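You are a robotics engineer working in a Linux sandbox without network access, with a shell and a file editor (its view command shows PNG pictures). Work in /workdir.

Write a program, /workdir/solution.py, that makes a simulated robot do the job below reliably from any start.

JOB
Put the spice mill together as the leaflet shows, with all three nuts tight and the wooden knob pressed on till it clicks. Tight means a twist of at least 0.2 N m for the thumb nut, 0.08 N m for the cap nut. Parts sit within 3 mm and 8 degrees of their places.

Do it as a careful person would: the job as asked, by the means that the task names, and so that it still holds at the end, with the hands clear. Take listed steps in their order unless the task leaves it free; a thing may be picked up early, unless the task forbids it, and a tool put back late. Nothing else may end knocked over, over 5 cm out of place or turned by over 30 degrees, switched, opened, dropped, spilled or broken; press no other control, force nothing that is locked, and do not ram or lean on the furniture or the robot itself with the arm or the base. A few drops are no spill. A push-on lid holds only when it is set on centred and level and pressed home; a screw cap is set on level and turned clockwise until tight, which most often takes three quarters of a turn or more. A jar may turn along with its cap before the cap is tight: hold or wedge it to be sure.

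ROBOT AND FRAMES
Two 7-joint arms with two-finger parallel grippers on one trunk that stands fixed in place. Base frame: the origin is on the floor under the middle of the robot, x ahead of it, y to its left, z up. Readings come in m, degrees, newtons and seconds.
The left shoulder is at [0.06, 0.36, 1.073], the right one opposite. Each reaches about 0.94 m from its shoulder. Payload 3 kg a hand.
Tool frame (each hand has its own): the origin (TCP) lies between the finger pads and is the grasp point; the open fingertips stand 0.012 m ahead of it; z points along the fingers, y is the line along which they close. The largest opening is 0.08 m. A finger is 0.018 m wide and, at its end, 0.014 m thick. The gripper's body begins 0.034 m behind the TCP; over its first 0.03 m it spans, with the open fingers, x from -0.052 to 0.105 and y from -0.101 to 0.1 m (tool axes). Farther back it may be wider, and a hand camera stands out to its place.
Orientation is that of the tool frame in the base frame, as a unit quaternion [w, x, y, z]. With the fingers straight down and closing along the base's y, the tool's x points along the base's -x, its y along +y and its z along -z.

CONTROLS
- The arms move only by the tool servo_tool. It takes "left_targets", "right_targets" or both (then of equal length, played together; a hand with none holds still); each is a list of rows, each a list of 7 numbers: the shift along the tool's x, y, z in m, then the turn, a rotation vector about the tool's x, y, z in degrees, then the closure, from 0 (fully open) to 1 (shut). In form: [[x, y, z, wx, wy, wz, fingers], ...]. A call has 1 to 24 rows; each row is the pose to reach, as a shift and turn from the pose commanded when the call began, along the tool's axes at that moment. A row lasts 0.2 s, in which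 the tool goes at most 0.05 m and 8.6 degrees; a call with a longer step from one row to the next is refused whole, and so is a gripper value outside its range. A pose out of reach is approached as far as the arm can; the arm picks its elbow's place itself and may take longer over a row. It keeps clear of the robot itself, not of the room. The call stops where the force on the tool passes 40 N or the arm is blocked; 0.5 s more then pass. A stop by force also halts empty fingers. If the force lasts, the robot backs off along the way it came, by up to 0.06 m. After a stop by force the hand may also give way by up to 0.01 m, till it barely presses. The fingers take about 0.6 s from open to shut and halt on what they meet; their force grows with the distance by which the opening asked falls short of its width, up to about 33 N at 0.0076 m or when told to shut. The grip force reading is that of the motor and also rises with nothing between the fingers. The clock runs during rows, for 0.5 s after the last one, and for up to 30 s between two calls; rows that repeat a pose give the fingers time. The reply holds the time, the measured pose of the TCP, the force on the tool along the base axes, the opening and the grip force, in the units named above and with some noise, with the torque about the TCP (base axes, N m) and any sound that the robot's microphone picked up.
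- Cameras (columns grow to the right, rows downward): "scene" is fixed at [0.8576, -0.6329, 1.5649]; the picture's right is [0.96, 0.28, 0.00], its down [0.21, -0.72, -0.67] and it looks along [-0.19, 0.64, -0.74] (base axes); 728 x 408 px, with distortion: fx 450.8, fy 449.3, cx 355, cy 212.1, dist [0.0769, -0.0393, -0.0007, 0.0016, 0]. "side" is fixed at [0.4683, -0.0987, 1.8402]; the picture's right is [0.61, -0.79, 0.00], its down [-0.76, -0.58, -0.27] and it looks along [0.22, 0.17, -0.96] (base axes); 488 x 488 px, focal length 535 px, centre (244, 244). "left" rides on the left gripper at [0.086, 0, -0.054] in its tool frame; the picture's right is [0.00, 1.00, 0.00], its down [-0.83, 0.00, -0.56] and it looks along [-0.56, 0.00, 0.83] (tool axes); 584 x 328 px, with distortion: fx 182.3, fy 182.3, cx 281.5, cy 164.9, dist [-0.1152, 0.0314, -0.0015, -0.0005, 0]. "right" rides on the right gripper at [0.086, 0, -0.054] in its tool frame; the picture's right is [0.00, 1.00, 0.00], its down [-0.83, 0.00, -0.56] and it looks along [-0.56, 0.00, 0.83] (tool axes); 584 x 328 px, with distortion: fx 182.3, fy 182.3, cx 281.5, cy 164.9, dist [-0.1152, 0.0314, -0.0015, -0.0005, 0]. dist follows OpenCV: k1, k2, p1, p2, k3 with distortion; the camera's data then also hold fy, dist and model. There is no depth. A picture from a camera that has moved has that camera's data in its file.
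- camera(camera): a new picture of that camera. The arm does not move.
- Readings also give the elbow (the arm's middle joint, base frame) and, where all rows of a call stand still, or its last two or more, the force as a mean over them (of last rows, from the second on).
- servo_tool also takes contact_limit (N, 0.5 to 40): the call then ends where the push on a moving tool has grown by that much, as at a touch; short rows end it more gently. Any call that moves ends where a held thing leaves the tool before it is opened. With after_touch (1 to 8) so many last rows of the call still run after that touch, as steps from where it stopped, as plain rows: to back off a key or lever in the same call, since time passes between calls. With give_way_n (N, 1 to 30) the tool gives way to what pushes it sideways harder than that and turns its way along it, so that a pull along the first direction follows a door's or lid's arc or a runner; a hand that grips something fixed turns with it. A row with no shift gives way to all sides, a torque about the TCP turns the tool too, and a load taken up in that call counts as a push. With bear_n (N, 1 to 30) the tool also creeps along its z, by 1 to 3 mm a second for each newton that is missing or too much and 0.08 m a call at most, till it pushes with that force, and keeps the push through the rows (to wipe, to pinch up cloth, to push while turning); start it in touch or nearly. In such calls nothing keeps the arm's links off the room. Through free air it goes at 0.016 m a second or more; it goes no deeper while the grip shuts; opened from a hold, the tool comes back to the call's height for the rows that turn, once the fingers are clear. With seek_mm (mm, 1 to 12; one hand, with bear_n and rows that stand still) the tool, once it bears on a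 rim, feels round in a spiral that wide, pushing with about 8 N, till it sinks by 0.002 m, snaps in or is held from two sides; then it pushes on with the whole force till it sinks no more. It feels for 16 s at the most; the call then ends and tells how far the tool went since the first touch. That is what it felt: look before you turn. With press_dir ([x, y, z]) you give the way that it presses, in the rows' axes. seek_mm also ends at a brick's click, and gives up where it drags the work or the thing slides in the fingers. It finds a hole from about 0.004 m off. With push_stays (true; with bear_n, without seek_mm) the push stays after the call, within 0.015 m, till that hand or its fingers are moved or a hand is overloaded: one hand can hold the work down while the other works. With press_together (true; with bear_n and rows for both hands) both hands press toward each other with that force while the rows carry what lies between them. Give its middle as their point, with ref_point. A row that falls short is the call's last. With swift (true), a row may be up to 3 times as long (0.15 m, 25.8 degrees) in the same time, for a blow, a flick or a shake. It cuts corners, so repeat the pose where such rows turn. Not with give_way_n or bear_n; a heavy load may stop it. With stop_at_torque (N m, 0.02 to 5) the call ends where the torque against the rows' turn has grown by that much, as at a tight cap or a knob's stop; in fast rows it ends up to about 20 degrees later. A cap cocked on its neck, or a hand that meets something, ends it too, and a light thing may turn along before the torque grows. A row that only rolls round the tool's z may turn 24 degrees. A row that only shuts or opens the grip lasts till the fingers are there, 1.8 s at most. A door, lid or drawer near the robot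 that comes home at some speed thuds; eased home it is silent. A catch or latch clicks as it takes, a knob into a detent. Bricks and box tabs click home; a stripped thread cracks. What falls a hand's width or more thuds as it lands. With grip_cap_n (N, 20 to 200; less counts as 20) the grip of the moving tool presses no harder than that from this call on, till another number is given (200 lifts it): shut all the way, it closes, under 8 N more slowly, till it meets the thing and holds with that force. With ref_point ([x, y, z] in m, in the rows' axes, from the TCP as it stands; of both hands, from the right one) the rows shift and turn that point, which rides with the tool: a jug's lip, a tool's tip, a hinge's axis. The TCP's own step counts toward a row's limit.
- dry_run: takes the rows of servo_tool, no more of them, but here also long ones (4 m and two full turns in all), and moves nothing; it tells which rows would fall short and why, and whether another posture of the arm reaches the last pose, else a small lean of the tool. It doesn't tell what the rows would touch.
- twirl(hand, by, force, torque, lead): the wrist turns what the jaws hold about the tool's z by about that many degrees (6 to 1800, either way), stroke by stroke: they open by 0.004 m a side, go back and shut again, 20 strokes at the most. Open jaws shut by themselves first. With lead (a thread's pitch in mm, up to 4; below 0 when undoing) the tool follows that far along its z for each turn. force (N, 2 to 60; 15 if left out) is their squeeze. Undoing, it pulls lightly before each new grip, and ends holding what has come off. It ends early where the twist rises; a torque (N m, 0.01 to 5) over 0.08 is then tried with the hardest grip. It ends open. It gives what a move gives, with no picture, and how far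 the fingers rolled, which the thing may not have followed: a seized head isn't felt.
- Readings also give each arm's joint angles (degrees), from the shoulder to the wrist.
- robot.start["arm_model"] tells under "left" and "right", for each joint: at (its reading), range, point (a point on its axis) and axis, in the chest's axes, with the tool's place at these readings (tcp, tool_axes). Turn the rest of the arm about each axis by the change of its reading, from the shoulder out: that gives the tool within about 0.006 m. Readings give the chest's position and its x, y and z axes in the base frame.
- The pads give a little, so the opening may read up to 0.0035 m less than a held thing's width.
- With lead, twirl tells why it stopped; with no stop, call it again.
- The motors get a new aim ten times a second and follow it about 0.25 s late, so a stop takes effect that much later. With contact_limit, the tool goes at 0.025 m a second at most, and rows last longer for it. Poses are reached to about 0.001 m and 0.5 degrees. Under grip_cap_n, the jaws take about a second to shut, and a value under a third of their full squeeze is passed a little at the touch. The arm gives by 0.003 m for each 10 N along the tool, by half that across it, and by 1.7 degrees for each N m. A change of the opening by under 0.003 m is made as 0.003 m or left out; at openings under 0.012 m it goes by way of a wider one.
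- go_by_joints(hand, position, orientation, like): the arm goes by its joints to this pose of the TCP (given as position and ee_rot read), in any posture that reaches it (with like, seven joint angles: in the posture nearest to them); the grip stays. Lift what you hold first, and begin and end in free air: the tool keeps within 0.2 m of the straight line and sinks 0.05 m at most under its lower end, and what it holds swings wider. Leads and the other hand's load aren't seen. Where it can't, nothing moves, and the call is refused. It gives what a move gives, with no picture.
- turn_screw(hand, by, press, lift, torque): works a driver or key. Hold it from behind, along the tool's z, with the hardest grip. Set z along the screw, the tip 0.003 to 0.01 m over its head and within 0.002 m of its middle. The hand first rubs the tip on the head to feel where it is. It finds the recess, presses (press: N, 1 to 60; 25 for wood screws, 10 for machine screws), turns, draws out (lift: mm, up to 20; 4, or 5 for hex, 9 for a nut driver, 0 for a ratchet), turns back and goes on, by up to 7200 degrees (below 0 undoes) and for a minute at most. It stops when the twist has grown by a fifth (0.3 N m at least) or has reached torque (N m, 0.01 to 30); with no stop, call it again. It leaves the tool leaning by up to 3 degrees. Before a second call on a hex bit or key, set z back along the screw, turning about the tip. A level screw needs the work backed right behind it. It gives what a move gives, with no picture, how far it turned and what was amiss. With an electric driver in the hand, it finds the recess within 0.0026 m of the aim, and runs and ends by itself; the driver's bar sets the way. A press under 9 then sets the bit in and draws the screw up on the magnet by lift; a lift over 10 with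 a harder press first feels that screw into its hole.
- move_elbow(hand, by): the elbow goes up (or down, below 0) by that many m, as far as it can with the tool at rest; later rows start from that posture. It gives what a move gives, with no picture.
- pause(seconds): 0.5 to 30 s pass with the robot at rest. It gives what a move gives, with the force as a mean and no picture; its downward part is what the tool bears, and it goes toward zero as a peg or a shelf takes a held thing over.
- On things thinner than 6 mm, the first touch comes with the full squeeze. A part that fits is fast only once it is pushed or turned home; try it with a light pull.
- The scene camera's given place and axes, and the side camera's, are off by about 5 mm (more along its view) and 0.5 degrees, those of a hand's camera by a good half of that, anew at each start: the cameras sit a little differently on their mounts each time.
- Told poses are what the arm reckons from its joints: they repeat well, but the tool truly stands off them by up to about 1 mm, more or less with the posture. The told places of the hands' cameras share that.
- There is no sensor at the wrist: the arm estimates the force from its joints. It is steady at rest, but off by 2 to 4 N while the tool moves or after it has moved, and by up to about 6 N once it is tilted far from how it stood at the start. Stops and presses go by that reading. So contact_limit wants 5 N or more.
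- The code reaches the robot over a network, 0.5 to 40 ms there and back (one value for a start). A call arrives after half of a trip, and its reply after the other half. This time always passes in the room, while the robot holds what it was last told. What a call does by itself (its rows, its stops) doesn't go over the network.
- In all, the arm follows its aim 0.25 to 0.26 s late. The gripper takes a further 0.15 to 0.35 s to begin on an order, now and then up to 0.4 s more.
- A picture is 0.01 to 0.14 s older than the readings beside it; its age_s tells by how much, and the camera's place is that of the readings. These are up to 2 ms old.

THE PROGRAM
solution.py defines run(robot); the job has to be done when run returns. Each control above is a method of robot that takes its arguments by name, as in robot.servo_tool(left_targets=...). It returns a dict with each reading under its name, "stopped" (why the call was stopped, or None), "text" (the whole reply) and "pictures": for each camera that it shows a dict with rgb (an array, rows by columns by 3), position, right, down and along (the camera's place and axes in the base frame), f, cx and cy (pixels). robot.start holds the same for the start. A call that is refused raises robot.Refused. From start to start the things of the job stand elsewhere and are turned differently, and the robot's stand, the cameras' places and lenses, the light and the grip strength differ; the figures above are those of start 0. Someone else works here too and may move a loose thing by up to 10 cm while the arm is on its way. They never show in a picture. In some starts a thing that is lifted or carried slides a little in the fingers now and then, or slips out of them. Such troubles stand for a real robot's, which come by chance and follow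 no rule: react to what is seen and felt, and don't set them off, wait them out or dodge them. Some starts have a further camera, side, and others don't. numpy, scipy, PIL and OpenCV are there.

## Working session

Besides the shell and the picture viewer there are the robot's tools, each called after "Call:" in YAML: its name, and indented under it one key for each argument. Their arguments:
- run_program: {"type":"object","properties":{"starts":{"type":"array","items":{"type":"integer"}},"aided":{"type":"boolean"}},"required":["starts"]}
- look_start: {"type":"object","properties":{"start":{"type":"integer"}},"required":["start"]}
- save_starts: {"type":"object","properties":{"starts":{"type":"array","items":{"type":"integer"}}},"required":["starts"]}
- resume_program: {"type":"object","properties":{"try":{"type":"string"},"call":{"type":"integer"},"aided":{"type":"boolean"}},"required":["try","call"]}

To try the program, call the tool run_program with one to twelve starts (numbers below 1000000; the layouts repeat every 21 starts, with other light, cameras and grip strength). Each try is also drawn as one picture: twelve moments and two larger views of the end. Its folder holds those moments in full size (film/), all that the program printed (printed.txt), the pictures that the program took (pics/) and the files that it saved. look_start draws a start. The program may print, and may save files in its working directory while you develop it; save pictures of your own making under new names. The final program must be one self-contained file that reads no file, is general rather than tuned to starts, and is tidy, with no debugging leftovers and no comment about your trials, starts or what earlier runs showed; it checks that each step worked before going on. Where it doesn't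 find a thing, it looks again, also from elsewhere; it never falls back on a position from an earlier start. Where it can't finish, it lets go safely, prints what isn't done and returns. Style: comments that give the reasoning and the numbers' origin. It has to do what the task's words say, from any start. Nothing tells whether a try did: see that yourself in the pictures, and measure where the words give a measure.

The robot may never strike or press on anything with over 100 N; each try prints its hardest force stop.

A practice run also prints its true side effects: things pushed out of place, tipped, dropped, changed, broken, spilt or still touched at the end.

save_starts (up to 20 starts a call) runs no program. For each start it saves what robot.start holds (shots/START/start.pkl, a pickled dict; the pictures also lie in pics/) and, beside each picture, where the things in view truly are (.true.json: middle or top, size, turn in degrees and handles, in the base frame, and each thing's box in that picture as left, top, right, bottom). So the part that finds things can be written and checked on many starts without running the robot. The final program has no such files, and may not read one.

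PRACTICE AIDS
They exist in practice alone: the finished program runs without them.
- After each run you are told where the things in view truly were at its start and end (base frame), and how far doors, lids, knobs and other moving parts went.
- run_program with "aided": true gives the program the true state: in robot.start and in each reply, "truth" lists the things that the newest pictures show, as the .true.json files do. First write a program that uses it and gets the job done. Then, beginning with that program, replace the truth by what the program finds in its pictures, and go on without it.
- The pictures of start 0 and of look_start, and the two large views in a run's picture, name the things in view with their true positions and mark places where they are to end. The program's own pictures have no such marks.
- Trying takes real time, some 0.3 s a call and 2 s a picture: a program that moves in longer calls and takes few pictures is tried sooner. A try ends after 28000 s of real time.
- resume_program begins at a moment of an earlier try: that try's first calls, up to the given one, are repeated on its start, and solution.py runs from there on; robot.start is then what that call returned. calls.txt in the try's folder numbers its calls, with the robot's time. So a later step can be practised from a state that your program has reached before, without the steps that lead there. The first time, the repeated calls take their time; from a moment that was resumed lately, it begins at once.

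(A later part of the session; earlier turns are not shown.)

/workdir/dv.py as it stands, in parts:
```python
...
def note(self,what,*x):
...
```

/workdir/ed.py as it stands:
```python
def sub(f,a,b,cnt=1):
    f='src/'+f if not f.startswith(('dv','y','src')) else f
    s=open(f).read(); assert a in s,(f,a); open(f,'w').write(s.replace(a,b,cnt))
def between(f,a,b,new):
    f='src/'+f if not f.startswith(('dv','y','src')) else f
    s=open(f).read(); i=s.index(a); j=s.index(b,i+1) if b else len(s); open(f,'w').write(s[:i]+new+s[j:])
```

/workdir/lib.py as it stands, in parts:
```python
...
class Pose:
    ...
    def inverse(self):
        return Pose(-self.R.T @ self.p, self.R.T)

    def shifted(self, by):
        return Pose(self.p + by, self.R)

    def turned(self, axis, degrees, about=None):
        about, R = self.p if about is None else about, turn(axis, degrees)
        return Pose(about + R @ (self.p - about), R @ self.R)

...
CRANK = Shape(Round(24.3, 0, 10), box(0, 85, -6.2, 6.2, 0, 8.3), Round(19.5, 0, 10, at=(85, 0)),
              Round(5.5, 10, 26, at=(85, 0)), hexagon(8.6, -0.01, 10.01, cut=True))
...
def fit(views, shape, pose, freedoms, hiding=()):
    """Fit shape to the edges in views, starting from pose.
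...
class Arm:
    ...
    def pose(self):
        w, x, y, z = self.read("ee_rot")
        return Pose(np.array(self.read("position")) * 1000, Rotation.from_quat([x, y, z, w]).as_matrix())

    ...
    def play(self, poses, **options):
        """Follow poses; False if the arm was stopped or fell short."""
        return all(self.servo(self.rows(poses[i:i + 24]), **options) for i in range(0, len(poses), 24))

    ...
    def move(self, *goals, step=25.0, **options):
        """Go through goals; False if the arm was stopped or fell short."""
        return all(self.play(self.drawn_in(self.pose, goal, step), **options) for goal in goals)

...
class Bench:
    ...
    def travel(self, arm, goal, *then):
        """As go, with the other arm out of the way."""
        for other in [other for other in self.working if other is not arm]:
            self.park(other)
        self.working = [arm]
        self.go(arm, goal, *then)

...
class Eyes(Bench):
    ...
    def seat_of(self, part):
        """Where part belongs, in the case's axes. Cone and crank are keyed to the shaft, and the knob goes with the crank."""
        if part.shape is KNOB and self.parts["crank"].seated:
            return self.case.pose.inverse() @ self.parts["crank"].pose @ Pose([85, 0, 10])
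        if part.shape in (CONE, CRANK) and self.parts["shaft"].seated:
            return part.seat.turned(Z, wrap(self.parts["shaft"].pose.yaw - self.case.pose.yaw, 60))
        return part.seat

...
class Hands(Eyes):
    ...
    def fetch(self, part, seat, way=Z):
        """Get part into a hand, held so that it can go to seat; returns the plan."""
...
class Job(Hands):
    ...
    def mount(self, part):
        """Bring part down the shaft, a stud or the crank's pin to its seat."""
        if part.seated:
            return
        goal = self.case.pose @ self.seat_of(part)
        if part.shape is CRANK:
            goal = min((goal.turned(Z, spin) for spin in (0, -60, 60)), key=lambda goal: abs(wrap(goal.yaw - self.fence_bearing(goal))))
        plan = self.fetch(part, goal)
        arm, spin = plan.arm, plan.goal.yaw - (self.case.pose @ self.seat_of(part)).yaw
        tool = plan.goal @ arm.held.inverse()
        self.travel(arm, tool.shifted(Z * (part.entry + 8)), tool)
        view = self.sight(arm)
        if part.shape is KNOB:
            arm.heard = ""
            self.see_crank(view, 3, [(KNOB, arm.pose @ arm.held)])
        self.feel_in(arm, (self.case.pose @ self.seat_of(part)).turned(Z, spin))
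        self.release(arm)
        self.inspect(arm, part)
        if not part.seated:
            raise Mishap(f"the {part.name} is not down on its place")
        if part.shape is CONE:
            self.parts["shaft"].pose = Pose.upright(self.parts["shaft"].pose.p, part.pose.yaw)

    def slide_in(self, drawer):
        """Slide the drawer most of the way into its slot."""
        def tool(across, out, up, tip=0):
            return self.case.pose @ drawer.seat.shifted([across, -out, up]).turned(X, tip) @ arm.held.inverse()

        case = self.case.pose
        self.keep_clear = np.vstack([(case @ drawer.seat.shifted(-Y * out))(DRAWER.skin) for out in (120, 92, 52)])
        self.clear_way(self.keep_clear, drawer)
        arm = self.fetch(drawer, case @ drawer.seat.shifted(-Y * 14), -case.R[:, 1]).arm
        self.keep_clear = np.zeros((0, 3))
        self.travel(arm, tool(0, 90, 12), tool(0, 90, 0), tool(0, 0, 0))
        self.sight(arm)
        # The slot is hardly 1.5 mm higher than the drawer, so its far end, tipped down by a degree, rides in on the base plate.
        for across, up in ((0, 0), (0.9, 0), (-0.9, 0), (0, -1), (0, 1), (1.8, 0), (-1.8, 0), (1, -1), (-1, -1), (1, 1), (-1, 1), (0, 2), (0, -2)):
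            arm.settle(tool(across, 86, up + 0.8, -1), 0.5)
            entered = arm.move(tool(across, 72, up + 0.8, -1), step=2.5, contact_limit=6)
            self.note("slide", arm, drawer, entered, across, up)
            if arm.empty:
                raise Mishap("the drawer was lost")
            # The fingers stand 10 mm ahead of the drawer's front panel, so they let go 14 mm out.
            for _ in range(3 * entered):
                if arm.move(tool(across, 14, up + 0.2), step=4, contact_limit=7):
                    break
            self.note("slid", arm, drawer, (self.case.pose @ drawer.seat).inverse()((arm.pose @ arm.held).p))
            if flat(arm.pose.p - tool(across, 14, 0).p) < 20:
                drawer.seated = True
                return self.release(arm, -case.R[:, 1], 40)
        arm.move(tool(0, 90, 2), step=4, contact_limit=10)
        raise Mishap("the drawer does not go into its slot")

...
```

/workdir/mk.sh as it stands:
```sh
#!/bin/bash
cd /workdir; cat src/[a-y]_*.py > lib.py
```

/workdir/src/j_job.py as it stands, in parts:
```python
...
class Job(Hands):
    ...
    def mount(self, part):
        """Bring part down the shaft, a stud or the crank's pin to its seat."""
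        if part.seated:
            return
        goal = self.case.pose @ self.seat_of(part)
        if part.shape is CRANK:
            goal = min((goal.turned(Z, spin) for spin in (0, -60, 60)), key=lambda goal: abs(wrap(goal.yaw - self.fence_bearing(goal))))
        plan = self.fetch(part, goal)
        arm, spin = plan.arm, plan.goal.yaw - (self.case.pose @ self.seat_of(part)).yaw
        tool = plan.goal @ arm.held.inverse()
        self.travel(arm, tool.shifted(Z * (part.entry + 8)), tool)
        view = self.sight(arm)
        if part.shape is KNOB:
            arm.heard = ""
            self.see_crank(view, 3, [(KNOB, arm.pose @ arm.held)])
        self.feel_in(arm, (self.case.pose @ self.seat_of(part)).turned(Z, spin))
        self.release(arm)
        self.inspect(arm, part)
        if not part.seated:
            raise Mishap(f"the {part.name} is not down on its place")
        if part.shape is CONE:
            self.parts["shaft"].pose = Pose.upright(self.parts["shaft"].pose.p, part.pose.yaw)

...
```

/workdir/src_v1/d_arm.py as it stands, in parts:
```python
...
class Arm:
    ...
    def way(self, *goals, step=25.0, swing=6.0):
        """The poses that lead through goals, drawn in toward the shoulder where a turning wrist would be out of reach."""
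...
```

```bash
        # Strokes of a quarter turn keep the two hands' cameras apart.
        self.run_down(self.over_nut(cap, fence.yaw + 225, alone=False), cap, 0.08, 90)
        right.fingers(50)
        right.withdraw(out * 40)

    def aim(self, crank):
        """Turn the crank by the tight cap nut until it points along the bridge, as on the leaflet."""
        cap, arm = self.parts["cap nut"], self.arms[0]
        for tolerance in (1.3, 1.3, 1.3, 1.3, 6):  # 1.3 degrees are 2 mm at the knob
            self.travel(arm, Pose(cap.pose([0, 0, 60]), pointing(crank.pose.yaw + 180)))
            self.see_crank(self.see_case(arm.look()), 15)
            by = wrap(self.case.pose.yaw - crank.pose.yaw)
            self.note("aim", by)
            if abs(by) < tolerance:
                return
            tool = self.over_nut(cap, crank.pose.yaw + 180).pose
            arm.fingers(0)
            arm.move(tool.turned(Z, by), contact_limit=15)
            self.turn_crank(crank.pose.turned(Z, wrap(arm.winding(arm.pose) - arm.winding(tool))))
            arm.fingers(36)
            arm.withdraw(Z * 43)
        raise Mishap("the crank does not stay where it is turned")

    def press(self, knob):
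        """Press on the knob's top with the shut fingertips until it clicks; in a grip it would slide first."""
        crank, arm = self.parts["crank"], self.arms[1]
        arm.fingers(0)
        self.see_crank(self.see_case(self.overlook(arm, knob.seat.p[2])), 15)
        # The tilted fingertips' lowest edge lies along the crank, because the knob's top leans out by 6 mm as the crank gives.
        R, outward = pointing(crank.pose.yaw + 90, 25), crank.pose.R[:, 0]
        touch = Pose(knob.pose([0, 0, 38]) - R @ [-9, 0, 12], R)
        self.travel(arm, touch.shifted(Z * 15), touch)
        arm.move(touch.shifted(Z * 2), step=5, contact_limit=7)
        for force in (25, 35, 35):
            if not any("snap" in each.heard for each in self.arms):
                arm.move(touch.shifted(outward * 6 - Z * 14), touch.shifted(outward * 6 - Z * 32), step=2, contact_limit=force)
                self.note("press", arm, arm.pose.p - touch.p)
                arm.move(touch.shifted(outward * 6 - Z * 12), touch.shifted(Z * 2), step=3)
        arm.withdraw(Z * 30)
        if not any("snap" in each.heard for each in self.arms):
            raise Mishap("the knob did not click")

    def let_go(self):
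        """Put back what is held, take note of what was lost, and lift the open hands."""
        for arm in list(self.working):
            arm.reply = self.robot.pause(seconds=0.5)
            part = arm.load
            if part and not arm.empty:
                if part.shape is SHAFT and part.taken_from.lean < 12:
                    self.travel(arm, part.taken_from.shifted(Z * 28) @ arm.held.inverse())
                    self.feel_in(arm, part.taken_from)
                    self.release(arm)
                else:
                    self.set_down(arm, part.taken_from)
                part.astray = True
                continue
            if part:
                arm.load, part.pose, part.astray = None, arm.pose @ arm.held, True
                if not self.over_seat(part):
                    part.pose = None
            arm.fingers(arm.width + 8)
            if arm.pose.p[2] < 1000:
                arm.withdraw(Z * 45)

    def attempt(self, step, *things):
        """Do a step. After a mishap, look the table over anew and try again."""
        for self.setbacks in range(8):
            try:
                if self.setbacks:
                    self.let_go()
                if self.setbacks or self.ground is None:
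                    self.survey()
                step(*things)
                return True
            except (Mishap, self.robot.Refused, ValueError) as mishap:
                self.note("mishap", mishap)
                print(f"setback: {mishap}")
        return False

    def steps(self):
        """What is to be done, in the leaflet's order: a description, a method and its arguments."""
        part = self.parts
        yield "bring the case within reach", self.draw_case
        yield "slide the drawer in", self.slide_in, part["drawer"]
        yield "push the drawer home", self.push_home, part["drawer"]
        for name in ("shaft", "cone", "ring", "hopper", "bridge", "bush", "thumb nut", "second thumb nut"):
            yield f"mount the {name}", self.mount, part[name]
        for name in ("second thumb nut", "thumb nut"):
            yield f"tighten the {name}", self.tighten_thumb_nut, part[name]
        for name in ("spacer", "crank", "cap nut"):
            yield f"mount the {name}", self.mount, part[name]
        yield "tighten the cap nut", self.tighten_cap_nut, part["cap nut"]
        yield "turn the crank along the bridge", self.aim, part["crank"]
        yield "set the knob on", self.mount, part["knob"]
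        yield "press the knob home", self.press, part["knob"]
        yield "check the crank's turn", self.aim, part["crank"]

    def finish(self):
        """Leave with empty hands, clear of the table."""
        for _ in range(3):
            try:
                self.let_go()
                return [self.park(arm) for arm in list(self.working)]
            except (Mishap, self.robot.Refused) as mishap:
                print(f"setback: {mishap}")


def run(robot):
    job = Job(robot)
    steps = list(job.steps())
    while steps and job.attempt(*steps[0][1:]):
        job.note("done", steps[0])
        steps.pop(0)
    job.finish()
    print("not done: " + "; ".join(step[0] for step in steps) if steps else "the spice mill is put together")
EOF
cat > e_.py <<'EOF'
from ed import *
sub('d_arm.py','''    def can(self, *goals):''','''    def withdraw(self, by):
        """Draw the hand slowly out of a tight place. A finger that rubs on something is given three tries to get by."""
        goal = self.pose.shifted(by)
        return any(self.move(goal, step=5, contact_limit=10) for _ in range(3))

    def can(self, *goals):''')
sub('e_plan.py','''        self.pose, self.taken_from = None, None
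''','''        self.reversible = shape in (RING, BRIDGE, SPACER)  # the same either way up
        self.pose, self.taken_from, self.turned = None, None, 0.0
''')
sub('e_plan.py','''        """Ring, bridge and spacer are the same either way up."""
        return [rest for rest in rests(self.shape, self.period) if rest.lean < 170 or self.shape not in (RING, BRIDGE, SPACER)]''','''        return [rest for rest in rests(self.shape, self.period) if rest.lean < 170 or not self.reversible]''')
sub('h_eyes.py','''        wanted = [part for part in self.parts.values() if part.material and part is not self.case and not part.seated]
''','''        for part in self.loose():
            if self.over_seat(part):
                self.inspect(self.working[0], part)
        wanted = [part for part in self.parts.values() if part.material and part is not self.case and not part.seated]
''')
sub('h_eyes.py','''                part.pose = pose if merit > self.FOUND else None
        # What''','''                self.note("found", part, merit, pose)
                part.pose = pose if merit > self.FOUND and not part.astray else None
        # What''')
sub('h_eyes.py','''                part.pose = standing if merit > 0.3 else None
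''','''                part.pose, part.astray = (standing, False) if merit > 0.3 else (None, True)
''')
sub('h_eyes.py','''        self.ground = self.ground or Delaunay(self.cloud(self.parts["leaflet"])[::20, :2])
''','''        missing = [part.name for part in wanted if part.pose is None]
        if missing and self.setbacks < 3:
            raise Mishap(f"not found: {', '.join(missing)}")
        self.ground = self.ground or Delaunay(self.cloud(self.parts["leaflet"])[::20, :2])
''')
sub('h_eyes.py','''        self.see_case(view, 4, [(part.shape, pose)])
''','''        return self.see_case(view, 4, [(part.shape, pose)])
''')
sub('h_eyes.py','''        # A nut stays on the start of its thread until it is turned.
        rest = Pose.upright(self.case.pose(self.seat_of(part).p + Z * 6 * (part.shape in (NUT, CAP))), part.pose.yaw)
''','''        # A nut stays on the start of its thread until it is turned, and the knob on its catch until it is pressed.
        rest = Pose.upright(self.case.pose(self.seat_of(part).p + Z * {NUT: 6, CAP: 6, KNOB: 3}.get(part.shape, 0)), part.pose.yaw)
''')
between('h_eyes.py','    def see_crank(self',None,'''    def turn_crank(self, pose):
        """Take a new pose of the mounted crank; the knob goes along."""
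        self.parts["crank"].pose, knob = pose, self.parts["knob"]
        if knob.seated:
            knob.pose = self.case.pose @ self.seat_of(knob)

    def see_crank(self, view, reach, hiding=()):
        """Take the mounted crank's turn anew, and its slack on the shaft. Until the cap nut is down, its far end droops."""
        crank = self.parts["crank"]
        hiding = [*hiding, *((part.shape, part.pose) for part in self.standing(crank) if part.seated and part.pose.p[2] > crank.pose.p[2] + 5)]
        droop, along, across = 0 if self.parts["cap nut"].turned > 2000 else 6, *crank.pose.R.T[:2]
        pose, quality = fit([view], CRANK, crank.pose.turned(across, droop), [("spin", Z, reach + 15 * self.setbacks), ("spin", across, droop + 1), ("slide", along, 1)], hiding)
        self.note("confirm", view, crank, pose, quality)
        if quality < 0.4:
            raise Mishap("the crank is not where it was")
        self.turn_crank(Pose.upright(pose.p, pose.yaw))
''')
between('dv.py','COUNT=[0]','def alltruth','''COUNT=[0]; TRUE={}
def err(job,p,pose):
    G=min((TRUE[k] for k in TRUE if k.endswith(p.name.replace('second ',''))),key=lambda G:flat(G.p-pose.p),default=None)
    return '' if G is None else f"[err {flat(G.p-pose.p):.1f} {wrap(pose.yaw-G.yaw,p.period) if p.period>10 else 0:.0f}d tilt {G.tilt}]"
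def note(self,what,*x):
    COUNT[0]+=1; n=COUNT[0]
    if what=='plan':
        p,q=x; print(f"plan {p.name} at {show(p.pose)}:",q and f"{q.arm.name} cost {q.cost:.1f} tilt {180-(p.pose@q.grip).lean:.0f}->{180-(q.goal@q.grip).lean:.0f} wind {q.arm.winding(p.pose@q.grip):.0f}->{q.arm.winding(q.goal@q.grip):.0f} goal {show(q.goal)} t={max(a.reply['t'] for a in self.arms):.0f}")
    elif what=='confirm':
        v,p,pose,q=x; print(f"  #{n} confirm {p.name} moved {(pose.p-p.pose.p)[:2].round(1)} {wrap(pose.yaw-p.pose.yaw):.1f} lean {pose.lean:.0f} q {q:.2f}"); v.meta=(p.name,pose.p,pose.R,p.pose.p,p.pose.R); keep(v,f"v{n:03d}_confirm_{p.name}")
    elif what=='sight':
        v,a,pose,q,slid,sq=x; p0=a.pose@a.held; print(f"  #{n} sight {a.load.name} moved {(pose.p-p0.p).round(1)} {wrap(pose.yaw-p0.yaw):.1f} q {q:.2f} | slid {(slid.p-p0.p).round(1)} q {sq:.2f} w={a.width:.1f}")
        v.meta=(a.load.name,p0.p,p0.R,self.case.pose.p,self.case.pose.R); keep(v,f"v{n:03d}_sight_{a.load.name}")
    elif what=='mount':
        a,case,q=x; print('mount',a.name,a.mount.p.round(2),Rotation.from_matrix(a.mount.R).as_rotvec(degrees=True).round(2),show(case),round(q,2))
    elif what=='survey':
        for i,v in enumerate(x[0]): keep(v,f"v{n:03d}_sv{i}")
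        TRUE.clear(); TRUE.update(alltruth(self.robot,'left','scene','side')); print(f"#{n} survey t={max(a.reply['t'] for a in self.arms):.0f} cpu={time.process_time():.0f}",{k:(*P.p.round().astype(int).tolist(),P.tilt) for k,P in TRUE.items() if P.tilt>5 and k!='leaflet'})
        pickle.dump({k:(P.p,P.R,P.raw) for k,P in TRUE.items()},open(f"v{n:03d}_truth.pkl",'wb'))
    elif what=='found':
        p,m,pose=x; print(f"  found {p.name} {m:.2f}",pose and show(pose)+err(self,p,pose))
    elif what=='examined':
        p,m,pose,V=x; TRUE.update(alltruth(self.robot,self.working[0].name)); print(f"  #{n} examined {p.name} {m:.2f}",pose and show(pose)+err(self,p,pose))
        for i,v in enumerate(V): v.meta=(p.name,*((pose.p,pose.R) if pose else ())); keep(v,f"v{n:03d}_ex{i}")
    elif what=='inspect':
        v,p,pose,high,q=x; print(f"  #{n} inspect {p.name} high {high:.1f} lean {pose.lean:.0f} q {q:.2f}"); v.meta=(p.name,pose.p,pose.R); keep(v,f"v{n:03d}_inspect_{p.name}")
    elif what=='mishap':
        print('MISHAP',repr(x[0]),[state(a) for a in self.working]); 
        if not isinstance(x[0],Mishap): print(traceback.format_exc())
        for a in self.working:
            keep(a.look(),f"v{n:03d}_mishap_{a.name}")
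            if a.load: tell(self,a.load.name,cams=(a.name,'scene','side'))
    elif what=='done':
        print('DONE',x[0][0],f"t={max(a.reply['t'] for a in self.arms):.0f}")
        if AIDED[0]: tell(self,x[0][2].name if len(x[0])>2 else 'case',cams=('scene',))
        hook(self,x[0])
    else:
        print(' ',what,*[state(i) if isinstance(i,Arm) else i.name if isinstance(i,Part) else show(i) if isinstance(i,Pose) else np.round(i,2) if isinstance(i,(float,np.ndarray)) else i for i in x])
Bench.note=note; AIDED=[False]
def hook(job,step): pass
''')
between('dv.py','def true_survey','import builtins','\n')
open('y1.py','w').write('''
main=run
def run(robot):
    AIDED[0]='truth' in robot.start
    try: main(robot)
    except Exception: print(traceback.format_exc())
    builtins.print(open('log.txt').read().splitlines()[-1][:300], '| mishaps', open('log.txt').read().count('MISHAP'))
''')
EOF
python3 e_.py && ./mk.sh && cat lib.py dv.py y1.py > solution.py && python3 -c "
import solution" && python3 -m pyflakes lib.py 2>/dev/null | head; wc lib.py; time python3 tf.py 2>&1 | tail -20
```

```text
 1727 12084 95586 lib.py
case [(0, [0.0, 0.0, 1.0], np.float64(41.3)), (98, [-1.0, 0.0, -0.1], np.float64(69.0)), (98, [1.0, -0.0, -0.1], np.float64(71.0)), (100, [-0.0, -1.0, -0.2], np.float64(58.1)), (100, [0.0, 1.0, -0.2], np.float64(59.5)), (180, [-0.0, 0.0, -1.0], np.float64(118.7))]
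leaflet [(0, [0.0, 0.0, 1.0], np.float64(153.0)), (90, [-1.0, 0.0, 0.0], np.float64(211.0)), (90, [-0.0, -1.0, 0.0], np.float64(2.0)), (90, [1.0, -0.0, 0.0], np.float64(209.0)), (90, [0.0, 1.0, 0.0], np.float64(2.0)), (180, [-0.0, 0.0, -1.0], np.float64(153.0))]
hopper [(0, [0.0, 0.0, 1.0], np.float64(22.4)), (75, [-1.0, 0.0, 0.3], np.float64(34.6)), (180, [-0.0, 0.0, -1.0], np.float64(19.4))]
holder [(0, [0.0, 0.0, 1.0], np.float64(13.1)), (90, [-1.0, 0.0, 0.0], np.float64(30.6)), (180, [-0.0, 0.0, -1.0], np.float64(12.9))]
shaft [(92, [-1.0, 0.0, -0.0], np.float64(6.9))]
drawer [(0, [0.0, 0.0, 1.0], np.float64(17.5)), (90, [-1.0, 0.0, 0.0], np.float64(29.8)), (90, [-0.0, -1.0, 0.0], np.float64(52.5)), (90, [1.0, -0.0, 0.0], np.float64(29.2)), (175, [-0.0, -0.1, -1.0], np.float64(23.0))]
bridge [(0, [0.0, 0.0, 1.0], np.float64(5.0)), (90, [-0.0, -1.0, 0.0], np.float64(13.0)), (180, [-0.0, 0.0, -1.0], np.float64(5.0))]
crank [(0, [0.0, 0.0, 1.0], np.float64(5.3)), (90, [-0.0, -1.0, 0.0], np.float64(12.2)), (90, [0.0, 1.0, 0.0], np.float64(12.1)), (120, [-0.0, -0.9, -0.5], np.float64(12.9)), (120, [0.0, 0.9, -0.5], np.float64(12.8)), (170, [0.2, -0.0, -1.0], np.float64(13.3))]
spacer [(0, [0.0, 0.0, 1.0], np.float64(5.6)), (90, [-1.0, 0.0, 0.0], np.float64(14.2)), (180, [-0.0, 0.0, -1.0], np.float64(6.4))]
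ring [(0, [0.0, 0.0, 1.0], np.float64(10.8)), (90, [-1.0, 0.0, 0.0], np.float64(22.8)), (180, [-0.0, 0.0, -1.0], np.float64(10.6))]
bush [(0, [0.0, 0.0, 1.0], np.float64(10.9)), (68, [-0.9, 0.0, 0.4], np.float64(11.5)), (180, [-0.0, 0.0, -1.0], np.float64(9.1))]
thumb nut [(0, [0.0, 0.0, 1.0], np.float64(8.0)), (90, [-1.0, 0.0, 0.0], np.float64(13.3)), (180, [-0.0, 0.0, -1.0], np.float64(7.0))]
second thumb nut [(0, [0.0, 0.0, 1.0], np.float64(8.0)), (90, [-1.0, 0.0, 0.0], np.float64(13.3)), (180, [-0.0, 0.0, -1.0], np.float64(7.0))]
knob [(0, [0.0, 0.0, 1.0], np.float64(21.6)), (81, [-1.0, 0.0, 0.2], np.float64(12.7)), (180, [-0.0, 0.0, -1.0], np.float64(12.4))]
cap nut [(0, [0.0, 0.0, 1.0], np.float64(12.2)), (90, [-1.0, 0.0, 0.0], np.float64(13.1)), (180, [-0.0, 0.0, -1.0], np.float64(8.8))]
cone [(0, [0.0, 0.0, 1.0], np.float64(11.1)), (99, [-1.0, 0.0, -0.2], np.float64(12.7)), (180, [-0.0, 0.0, -1.0], np.float64(13.3))]
real	0m0.624s
user	0m0.753s
sys	0m0.054s
```

```bash
cd /workdir && cat > e_.py <<'EOF'
from ed import *
sub('j_job.py','''        case = self.case.pose
        self.keep_clear =''','''        if drawer.seated:
            return
        case = self.case.pose
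        self.keep_clear =''')
sub('j_job.py','''            arm.heard = ""
            self.see_crank''','''            self.arms[0].heard = self.arms[1].heard = ""
            self.see_crank''')
sub('j_job.py','''        for force in (25, 35, 35):
            if not any("snap" in each.heard for each in self.arms):
                arm.move(touch.shifted(outward * 6 - Z * 14), touch.shifted(outward * 6 - Z * 32), step=2, contact_limit=force)
                self.note("press", arm, arm.pose.p - touch.p)
                arm.move(touch.shifted(outward * 6 - Z * 12), touch.shifted(Z * 2), step=3)
''','''        way = [touch.shifted(outward * min(depth / 2, 6) - Z * depth) for depth in range(0, 34, 2)]
        for force in (22, 30, 34):
            if not any("snap" in each.heard for each in self.arms):
                arm.play(way, contact_limit=force)
                self.note("press", arm, arm.pose.p - touch.p)
                arm.move(way[6], touch.shifted(Z * 2), step=3)
''')
sub('h_eyes.py','''        pose, quality = fit([view], CRANK, crank.pose.turned(across, droop), [("spin", Z, reach + 15 * self.setbacks), ("spin", across, droop + 1), ("slide", along, 1)], hiding)
''','''        pose, quality = max((fit([view], CRANK, guess.turned(guess.R[:, 1], droop), [("spin", Z, reach), ("spin", guess.R[:, 1], droop + 1), ("slide", guess.R[:, 0], 1)], hiding)
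                             for guess in guesses), key=lambda found: found[1])
''')
sub('h_eyes.py','''        droop, along, across = 0 if self.parts["cap nut"].turned > 2000 else 6, *crank.pose.R.T[:2]
''','''        droop = 0 if self.parts["cap nut"].turned > 2000 else 6
        guesses = [crank.pose.turned(Z, by) for by in (range(0, 360, 24) if self.setbacks and reach > 10 else [0])]  # a mishap may have swung it
''')
EOF
python3 e_.py && ./mk.sh && cat lib.py dv.py y1.py > solution.py && python3 -c "
import solution"
```

```text
(no output)
```

Call:
run_program:
  starts: [12,2]
  aided: true

```text
start 12: the program ran to its end; ended at 692 s after 494 calls; force stops 0; side effects: none; picture: runs/029_start12/film.png
truly, at the start (base frame, m): mill case middle [0.758, 0.096, 0.82], turned -81.0 degrees; spice drawer middle [0.68, 0.249, 0.761], turned -93.0 degrees; mill shaft middle [0.807, 0.235, 0.813], turned -112.0 degrees; cone burr middle [0.754, 0.332, 0.752], turned -117.0 degrees; ring burr middle [0.688, 0.324, 0.75], turned -88.0 degrees; brass hopper middle [0.837, 0.358, 0.761], turned -87.0 degrees; iron bridge middle [0.829, -0.134, 0.745], turned -96.0 degrees; bronze bush middle [0.874, -0.036, 0.75], turned -125.0 degrees; spacer ring middle [0.707, -0.038, 0.746], turned -114.0 degrees; crank arm middle [0.613, -0.043, 0.753], turned -80.0 degrees; thumb nut middle [0.716, -0.226, 0.748], turned -71.0 degrees; thumb nut middle [0.798, -0.294, 0.748], turned -125.0 degrees; cap nut middle [0.782, -0.239, 0.751], turned -59.0 degrees; wooden knob middle [0.627, -0.163, 0.757], turned -73.0 degrees; shaft holder middle [0.807, 0.235, 0.753], turned -112.0 degrees
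truly, at the end (base frame, m): mill case middle [0.758, 0.096, 0.82], turned -81.0 degrees; spice drawer middle [0.735, 0.093, 0.775], turned -81.0 degrees; mill shaft middle [0.758, 0.096, 0.866], turned -142.0 degrees; cone burr middle [0.754, 0.332, 0.752], turned -117.0 degrees; ring burr middle [0.688, 0.324, 0.75], turned -88.0 degrees; brass hopper middle [0.837, 0.358, 0.761], turned -87.0 degrees; iron bridge middle [0.829, -0.134, 0.745], turned -96.0 degrees; bronze bush middle [0.874, -0.036, 0.75], turned -125.0 degrees; spacer ring middle [0.707, -0.038, 0.746], turned -114.0 degrees; crank arm middle [0.613, -0.043, 0.753], turned -80.0 degrees; thumb nut middle [0.716, -0.226, 0.748], turned -71.0 degrees; thumb nut middle [0.798, -0.294, 0.748], turned -125.0 degrees; cap nut middle [0.782, -0.239, 0.751], turned -59.0 degrees; wooden knob middle [0.627, -0.163, 0.757], turned -73.0 degrees; star knob middle [0.67, 0.695, 0.751], turned -90.0 degrees; shaft holder middle [0.807, 0.234, 0.753], turned -112.0 degrees
not done: mount the cone; mount the ring; mount the hopper; mount the bridge; mount the bush; mount the thumb nut; mount the second thumb nut; tighten the second thumb nut; tighten the thumb nut; mount the spacer; mount the crank; mount the cap nut; tighten the cap nut; turn the crank along the brid | mishaps 8

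start 2: the program ran to its end; ended at 711 s after 492 calls; force stops 0; side effects: none; picture: runs/029_start2/film.png
truly, at the start (base frame, m): mill case middle [0.784, 0.086, 0.82], turned -116.0 degrees; spice drawer middle [0.65, 0.25, 0.761], turned -97.0 degrees; mill shaft middle [0.797, 0.249, 0.813], turned -100.0 degrees; cone burr middle [0.765, 0.325, 0.752], turned -93.0 degrees; ring burr middle [0.611, 0.336, 0.75], turned -82.0 degrees; brass hopper middle [0.85, 0.395, 0.761], turned -74.0 degrees; iron bridge middle [0.836, -0.162, 0.745], turned -103.0 degrees; bronze bush middle [0.816, -0.058, 0.75], turned -84.0 degrees; spacer ring middle [0.675, -0.166, 0.746], turned -114.0 degrees; crank arm middle [0.604, -0.069, 0.753], turned -61.0 degrees; thumb nut middle [0.711, -0.24, 0.748], turned -96.0 degrees; thumb nut middle [0.738, -0.306, 0.748], turned -114.0 degrees; cap nut middle [0.905, -0.232, 0.751], turned -96.0 degrees; wooden knob middle [0.616, -0.157, 0.757], turned -61.0 degrees
truly, at the end (base frame, m): mill case middle [0.784, 0.086, 0.82], turned -116.0 degrees; spice drawer middle [0.762, 0.095, 0.775], turned -116.0 degrees; mill shaft middle [0.784, 0.085, 0.866], turned -116.0 degrees; cone burr middle [0.765, 0.325, 0.752], turned -93.0 degrees; ring burr middle [0.611, 0.336, 0.75], turned -82.0 degrees; brass hopper middle [0.85, 0.395, 0.761], turned -74.0 degrees; iron bridge middle [0.836, -0.162, 0.745], turned -103.0 degrees; bronze bush middle [0.816, -0.058, 0.75], turned -84.0 degrees; spacer ring middle [0.675, -0.166, 0.746], turned -114.0 degrees; crank arm middle [0.604, -0.069, 0.753], turned -61.0 degrees; thumb nut middle [0.711, -0.24, 0.748], turned -96.0 degrees; thumb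 nut middle [0.738, -0.306, 0.748], turned -114.0 degrees; cap nut middle [0.905, -0.232, 0.751], turned -96.0 degrees; wooden knob middle [0.616, -0.157, 0.757], turned -61.0 degrees; shaft holder middle [0.797, 0.249, 0.753], turned -100.0 degrees; star knob middle [0.67, 0.695, 0.751], turned -90.0 degrees
not done: mount the cone; mount the ring; mount the hopper; mount the bridge; mount the bush; mount the thumb nut; mount the second thumb nut; tighten the second thumb nut; tighten the thumb nut; mount the spacer; mount the crank; mount the cap nut; tighten the cap nut; turn the crank along the brid | mishaps 8
```

```bash
cd /workdir; cut -c1-210 runs/029_start12/log.txt | head -90; grep MISHAP runs/029_start2/log.txt | cut -c1-150; head -24 runs/029_start2/log.txt | cut -c1-150
```

```text
#1 survey t=41 cpu=1 {}
  found case 0.67 [760.3  97.7 740. ] yaw -81.3 lean 0.0[err 2.9 -0d tilt 0]
mount left [ 2.32  1.87 -5.31] [-0.54  0.02 -0.13] [757.9  95.4 740. ] yaw -81.4 lean 0.0 0.9
mount right [ 2.92  4.88 -2.89] [0.16 0.2  0.1 ] [757.2  95.4 740. ] yaw -81.2 lean 0.0 0.9
  found hopper 0.71 [837.1 358.3 740. ] yaw 0.0 lean 0.0[err 0.3 0d tilt 0]
  found holder 0.88 [807.1 234.9 740. ] yaw 67.9 lean 0.0[err 0.1 -0d tilt 0]
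  found shaft 0.74 [806.9 234.1 747. ] yaw 66.2 lean 0.0[err 0.9 -2d tilt 0]
  found drawer 0.76 [651.7 250.8 740. ] yaw -93.0 lean 0.0[err 0.5 -0d tilt 0]
  found bridge 0.87 [ 828.  -134.3  740. ] yaw 84.3 lean 0.0[err 1.1 0d tilt 0]
  found crank 0.75 [605.4  -2.4 740. ] yaw -80.2 lean 0.0[err 0.8 -0d tilt 0]
  found spacer 0.90 [706.3 -39.  740. ] yaw 0.0 lean 0.0[err 1.2 0d tilt 0]
  found ring 0.66 [687.3 324.3 740. ] yaw 31.5 lean 0.0[err 0.8 -1d tilt 0]
  found bush 0.84 [873.6 -37.7 740. ] yaw 0.0 lean 0.0[err 1.7 0d tilt 0]
  found thumb nut 0.80 [ 797.1 -295.3  740. ] yaw 0.0 lean 0.0[err 1.5 0d tilt 0]
  found second thumb nut 0.67 [ 715.9 -226.9  740. ] yaw 0.0 lean 0.0[err 0.9 0d tilt 0]
  found knob 0.83 [ 627.  -163.8  740. ] yaw 0.0 lean 0.0[err 0.9 0d tilt 0]
  found cap nut 0.92 [ 781.2 -240.   740. ] yaw 0.0 lean 0.0[err 1.3 0d tilt 0]
  found cone 0.76 [754.4 331.7 740. ] yaw 12.7 lean 0.0[err 0.5 10d tilt 0]
DONE bring the case within reach t=89
    truth case [758.  96. 740.] tilt 0 | in case [0. 0. 0.] 0
plan drawer at [651.7 250.8 740. ] yaw -93.0 lean 0.0: left cost 3.2 tilt 35->35 wind -3->9 goal [692.   85.3 754. ] yaw -81.2 lean 0.0 t=89
  #21 confirm drawer moved [ 0. -1.] 0.3 lean 0 q 0.75
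  #22 confirm drawer moved [0.4 0.1] -0.1 lean 0 q 0.72
  #23 confirm drawer moved [-0.  0.] -0.4 lean 0 q 0.80
  grasped t=121 p=[647.9 250.2 769.7] F=[-1.2  0.2 -0.3] Mz=0.07 w=59.7 g=35.9   59
  unwind t=122 p=[647.9 250.6 794.7] F=[ 0.7  1.  -2.2] Mz=0.03 w=59.7 g=36.2   [4.5, 35.9, 0.9, 111.2, -137.5, 2.5, -40.8]
  unwound t=128 p=[ 612.9   73.  1069.5] F=[-0.2  2.5 -2.1] Mz=0.05 w=59.7 g=36.2   [25.9, 3.4, 3.8, 122.8, -42.0, 32.6, -109.6]
  #27 sight drawer moved [-0.  -0.8  0. ] 0.4 q 0.80 | slid [-0.  -0.8  0.4] q 0.76 w=59.7
  case [-0.2  0.2  0. ] -0.28 0.76
  slide t=136 p=[631.1  77.9 784.6] F=[-2.4  0.4  1.1] Mz=-0.03 w=59.7 g=35.9   drawer True 0 0
  slid t=140 p=[687.3  85.5 783.6] F=[-2.3  0.6  2.5] Mz=0.06 w=59.7 g=36.4   drawer [  0.37 -14.75  -0.14]
DONE slide the drawer in t=143
    truth drawer [691.3  85.6 754. ] tilt 0 | in case [ -0.2 -67.5  14. ] 0
  case [ 1.73 -1.2   0.  ] 0.22 0.97
  pushed t=151 p=[683.   82.3 788.5] F=[-2.   1.4  0. ] Mz=-0.06 w=35.7 g=0.0  the force on the tool changed by as much as was a  drawer -0.8
DONE push the drawer home t=154
    truth drawer [707.3  88.6 754. ] tilt 0 | in case [ -0.6 -51.2  14. ] 0
plan shaft at [807.1 234.9 747. ] yaw 67.9 lean 0.0: left cost 0.6 tilt 35->35 wind 28->-1 goal [758.8  94.4 800.5] yaw 38.7 lean 0.0 t=154
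  #36 confirm shaft moved [-0.4 -0.6] 0.0 lean 0 q 0.70
  #37 confirm shaft moved [ 0.2 -0.2] 0.0 lean 0 q 0.75
  #38 confirm shaft moved [ 0.2 -0.2] 0.0 lean 0 q 0.81
  grasped t=168 p=[807.5 234.3 847. ] F=[-1.3  2.  -2. ] Mz=-0.05 w=9.0 g=36.0   9.4
  #40 sight shaft moved [ 1.  -0.6  0. ] 0.0 q 0.76 | slid [ 1.5 -0.6  1.6] q 0.81 w=9.0
  case [-1.18  0.5   0.  ] 0.08 0.91
  insert t=180 p=[757.2  95.9 900.2] F=[-1.3 -0.4  3.1] Mz=-0.01 w=9.0 g=36.1  the force on the tool changed by as much as was a  shaft -0.3 [0. 0. 0.] 0
  case [-1.01 -0.11  0.  ] 0.04 0.88
  #44 inspect shaft high -0.8 lean 0 q 0.81
DONE mount the shaft t=186
    truth shaft [758.  96. 800.] tilt 0 | in case [ 0.  0. 60.] -61
plan cone at [754.4 331.7 740. ] yaw 12.7 lean 0.0: None
plan cone at [754.4 331.7 740. ] yaw 12.7 lean 0.0: None
MISHAP Mishap('the cone could not be moved') ['t=186 p=[634.9 118.1 917.2] F=[-2.5  0.4  0.6] Mz=0.17 w=15.1 g=0.0  ']
setback: the cone could not be moved
  unwind t=215 p=[634.5 118.8 961.4] F=[-1.4  1.5 -1.7] Mz=-0.02 w=22.9 g=0.1   [40.2, 18.0, -25.4, 118.4, -111.6, -2.0, -59.2]
  unwound t=221 p=[ 610.2  429.8 1090. ] F=[ 2.2 -0.8 -1.6] Mz=-0.13 w=22.9 g=0.1   [23.7, 0.4, -31.0, 115.3, 0.0, 64.3, -117.2]
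#51 survey t=254 cpu=58 {}
  found case 0.79 [757.4  95.4 740. ] yaw -81.1 lean 0.0[err 0.9 -0d tilt 0]
  found hopper 0.72 [837.  358.6 740. ] yaw 0.0 lean 0.0[err 0.6 0d tilt 0]
  found holder 0.83 [807.  233.9 740. ] yaw 68.0 lean 0.0[err 0.1 0d tilt 0]
  found bridge 0.89 [ 828.2 -134.6  740. ] yaw 84.3 lean 0.0[err 1.0 0d tilt 0]
  found crank 0.78 [605.4  -2.4 740. ] yaw -80.2 lean 0.0[err 0.8 -0d tilt 0]
  found spacer 0.88 [706.2 -38.5 740. ] yaw 0.0 lean 0.0[err 0.9 0d tilt 0]
  found ring 0.70 [687.2 324.7 740. ] yaw 32.4 lean 0.0[err 1.1 0d tilt 0]
  found bush 0.83 [873.9 -37.5 740. ] yaw 0.0 lean 0.0[err 1.5 0d tilt 0]
  found thumb nut 0.83 [ 797.4 -295.3  740. ] yaw 0.0 lean 0.0[err 1.5 0d tilt 0]
  found second thumb nut 0.81 [ 715.9 -227.   740. ] yaw 0.0 lean 0.0[err 1.0 0d tilt 0]
  found knob 0.86 [ 627.  -164.2  740. ] yaw 0.0 lean 0.0[err 1.2 0d tilt 0]
  found cap nut 0.92 [ 781.3 -240.1  740. ] yaw 0.0 lean 0.0[err 1.3 0d tilt 0]
  found cone 0.78 [754.2 332.4 740. ] yaw 23.9 lean 0.0[err 0.5 21d tilt 0]
plan cone at [754.2 332.4 740. ] yaw 23.9 lean 0.0: None
plan cone at [754.2 332.4 740. ] yaw 23.9 lean 0.0: None
MISHAP Mishap('the cone could not be moved') ['t=254 p=[779.6 450.1 975.1] F=[ 0.6 -0.4 -1.7] Mz=0.19 w=80.0 g=0.1  ']
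setback: the cone could not be moved
#68 survey t=319 cpu=86 {}
  found case 0.78 [757.9  94.8 740. ] yaw -81.3 lean 0.0[err 1.2 -0d tilt 0]
  found hopper 0.74 [836.9 358.7 740. ] yaw 0.0 lean 0.0[err 0.8 0d tilt 0]
  found holder 0.94 [807.3 234.  740. ] yaw 68.1 lean 0.0[err 0.3 0d tilt 0]
  found bridge 0.85 [ 828.3 -134.8  740. ] yaw 84.4 lean 0.0[err 1.1 0d tilt 0]
  found crank 0.77 [605.7  -2.3 740. ] yaw -80.2 lean 0.0[err 0.6 -0d tilt 0]
  found spacer 0.90 [706.7 -38.4 740. ] yaw 0.0 lean 0.0[err 0.5 0d tilt 0]
  found ring 0.70 [687.2 324.4 740. ] yaw 32.3 lean 0.0[err 0.9 0d tilt 0]
  found bush 0.84 [874.  -36.8 740. ] yaw 0.0 lean 0.0[err 0.8 0d tilt 0]
  found thumb nut 0.82 [ 797.1 -294.1  740. ] yaw 0.0 lean 0.0[err 0.9 0d tilt 0]
  found second thumb nut 0.67 [ 715.5 -226.7  740. ] yaw 0.0 lean 0.0[err 0.8 0d tilt 0]
  found knob 0.85 [ 627.1 -163.9  740. ] yaw 0.0 lean 0.0[err 0.9 0d tilt 0]
  found cap nut 0.91 [ 780.8 -239.5  740. ] yaw 0.0 lean 0.0[err 1.3 0d tilt 0]
  found cone 0.67 [754.3 331.2 740. ] yaw 15.9 lean 0.0[err 0.8 13d tilt 0]
plan cone at [754.3 331.2 740. ] yaw 15.9 lean 0.0: None
plan cone at [754.3 331.2 740. ] yaw 15.9 lean 0.0: None
MISHAP Mishap('the cone could not be moved') ['t=319 p=[779.5 360.2 974.7] F=[-1.1 -0.5 -0.8] Mz=0.03 w=80.0 g=0.0  ']
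MISHAP Mishap('the cone could not be moved') ['t=198 p=[661.2 108.8 917.8] F=[-0.5 -0.6 -2. ] Mz=0.00 w=15.2 g=0.1  ']
MISHAP Mishap('the cone could not be moved') ['t=268 p=[780.7 449.9 974.8] F=[-0.1  0.4 -1.5] Mz=-0.04 w=79.9 g=0.1  ']
MISHAP Mishap('the cone could not be moved') ['t=337 p=[780.5 360.2 975.1] F=[-0.1 -1.8 -2.8] Mz=0.08 w=79.9 g=0.1  ']
MISHAP Mishap('the cone could not be moved') ['t=405 p=[779.  404.3 974.8] F=[-1.1 -1.3 -1. ] Mz=-0.06 w=79.9 g=0.0  ']
MISHAP Mishap('the cone could not be moved') ['t=472 p=[779.9 450.7 974.6] F=[ 0.  -1.7 -1.6] Mz=0.04 w=79.9 g=0.1  ']
MISHAP Mishap('the cone could not be moved') ['t=539 p=[779.9 360.3 976.1] F=[ 0.  -0.2 -1.5] Mz=-0.06 w=79.9 g=0.1  ']
MISHAP Mishap('the cone could not be moved') ['t=606 p=[780.3 405.2 974.3] F=[-0.8 -1.1 -1.9] Mz=-0.08 w=79.9 g=0.1  ']
MISHAP Mishap('the cone could not be moved') ['t=673 p=[779.4 451.2 975.5] F=[ 0.3 -2.4 -1.9] Mz=0.07 w=79.9 g=0.1  ']
#1 survey t=42 cpu=1 {}
  found case 0.72 [782.9  88.2 740. ] yaw -115.9 lean 0.0[err 2.4 0d tilt 0]
mount left [ 3.4  -1.02 -0.85] [-0.24  0.09 -0.15] [783.1  84.5 740. ] yaw -115.5 lean 0.0 0.86
mount right [ 1.22 -0.07  0.56] [-0.21 -0.31  0.16] [784.5  86.4 740. ] yaw -115.6 lean 0.0 0.9
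  found hopper 0.72 [849.6 394.7 740. ] yaw 0.0 lean 0.0[err 0.5 0d tilt 0]
  found holder 0.82 [796.8 249.  740. ] yaw 79.7 lean 0.0[err 0.2 -0d tilt 0]
  found shaft 0.68 [796.6 248.9 747. ] yaw 84.6 lean 0.0[err 0.4 5d tilt 0]
  found drawer 0.68 [620.8 253.2 740. ] yaw -97.6 lean 0.0[err 1.4 -1d tilt 0]
  found bridge 0.82 [ 836.5 -161.4  740. ] yaw 77.0 lean 0.0[err 0.7 0d tilt 0]
  found crank 0.73 [583.6 -32.4 740. ] yaw -60.9 lean 0.0[err 0.1 0d tilt 0]
  found spacer 0.89 [ 675.  -165.6  740. ] yaw 0.0 lean 0.0[err 0.4 0d tilt 0]
  found ring 0.63 [610.7 336.1 740. ] yaw 36.5 lean 0.0[err 0.3 -1d tilt 0]
  found bush 0.85 [816.9 -56.9 740. ] yaw 0.0 lean 0.0[err 1.4 0d tilt 0]
  found thumb nut 0.81 [ 738.2 -305.7  740. ] yaw 0.0 lean 0.0[err 0.4 0d tilt 0]
  found second thumb nut 0.77 [ 711.3 -238.7  740. ] yaw 0.0 lean 0.0[err 1.3 0d tilt 0]
  found knob 0.85 [ 616.  -156.4  740. ] yaw 0.0 lean 0.0[err 0.6 0d tilt 0]
  found cap nut 0.91 [ 905.4 -231.8  740. ] yaw 0.0 lean 0.0[err 0.4 0d tilt 0]
  found cone 0.75 [764.9 324.8 740. ] yaw 7.3 lean 0.0[err 0.2 -20d tilt 0]
DONE bring the case within reach t=102
    truth case [784.  86. 740.] tilt 0 | in case [0. 0. 0.] 0
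plan drawer at [620.8 253.2 740. ] yaw -97.6 lean 0.0: right cost 3.1 tilt 45->45 wind -8->-26 goal [725. 115. 754.] yaw -115.6 lean 0.0 t=102
  #21 confirm drawer moved [ 1.3 -0.1] 0.5 lean 0 q 0.69
  #22 confirm drawer moved [-0.1  0.4] 0.0 lean 0 q 0.61
  #23 confirm drawer moved [1.1 0.2] -0.4 lean 0 q 0.61
```

```bash
cd /workdir && cat > e_.py <<'EOF'
from ed import *
sub('j_job.py','''        plan = self.fetch(part, goal)
        arm, spin = plan.arm, plan.goal.yaw - (self.case.pose @ self.seat_of(part)).yaw
        tool = plan.goal @ arm.held.inverse()
        self.travel(arm, tool.shifted(Z * (part.entry + 8)), tool)
''','''        plan = self.fetch(part, goal.shifted(Z * part.short))
        arm, spin = plan.arm, plan.goal.yaw - (self.case.pose @ self.seat_of(part)).yaw
        tool = plan.goal @ arm.held.inverse()
        self.travel(arm, tool.shifted(Z * (part.entry + 8 - part.short)), tool)
''')
EOF
python3 e_.py && ./mk.sh; cat t2.py; ls shots/3 shots/3/pics
```

```text
exec(open('lib.py').read()); exec(open('dv.py').read()); del print
import types,glob
def mkjob(s):
    d=pickle.load(open(f'shots/{s}/start.pkl','rb')); rb=types.SimpleNamespace(start=d); job=Job(rb)
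    T=truth(*[{'truth':(lambda j:j if isinstance(j,list) else j.get('things') or j.get('truth'))(json.load(open(f)))} for f in glob.glob(f'shots/{s}/pics/*.true.json')])
    true_survey(job,T)
    if job.parts['holder'].pose is None and 'shaft' in T: job.parts['holder'].pose=Pose.upright([*T['shaft'].p[:2],TABLE],T['shaft'].yaw)
    return job,T
if __name__=='__main__':
    job,T=mkjob(0); L,R=job.arms
    print(show(L.tool_at(L.read('joint angles'))),show(L.pose))
    for a,P,J in ((R,Pose([738,-20,960],pointing(0,20)),[19.8, 36.1, 9.7, 88.8, -23.6, 39.8, -137.0]),(L,Pose([738,120,960],pointing(0,20)),[13.4, 28.8, 7.4, 101.1, -18.4, 32.8, -146.4])):
        t=time.time(); q=a.posture(P); print(q.round(1),time.time()-t,show(a.tool_at(J)),a.tool_at(J).angle_to(P))
    class Stop(Exception): pass
    for s in range(21):
        job,T=mkjob(s); L,R=job.arms
        job.clear_way=lambda swept,*b:print('   clear',[p.name for p in job.loose() if cKDTree(swept).query(p.pose(p.shape.skin))[0].min()<4],end='')
        def nt(w,*x):
            g=job.case.pose@x[3]; q=x[0].posture(g.shifted(x[1])); print('  ',x[0].name,x[1].round(),round(x[2],1),x[3].p.round(),round(180-x[3].lean),q is not None and q.round(),end=''); raise Stop
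        job.note=nt; print(s,job.case.pose.p[:2].round(),round(job.case.pose.yaw),end='')
        try: job.draw_case()
        except Stop: pass
        except Mishap as e: print(e,end='')
        print()
    for yaw in range(-150,-79,10):
        for c in ((735,70),(770,90),(750,50)):
            q=R.posture(job.fence(Pose.upright([*c,912],yaw))); print(yaw,c,q is not None and q.round().astype(int),end=' | ')
        print()
shots/3:
pics
start.pkl

shots/3/pics:
000_left.json
000_left.png
000_left.true.json
000_right.json
000_right.png
000_right.true.json
000_scene.json
000_scene.png
000_scene.true.json
000_side.json
000_side.png
000_side.true.json
```

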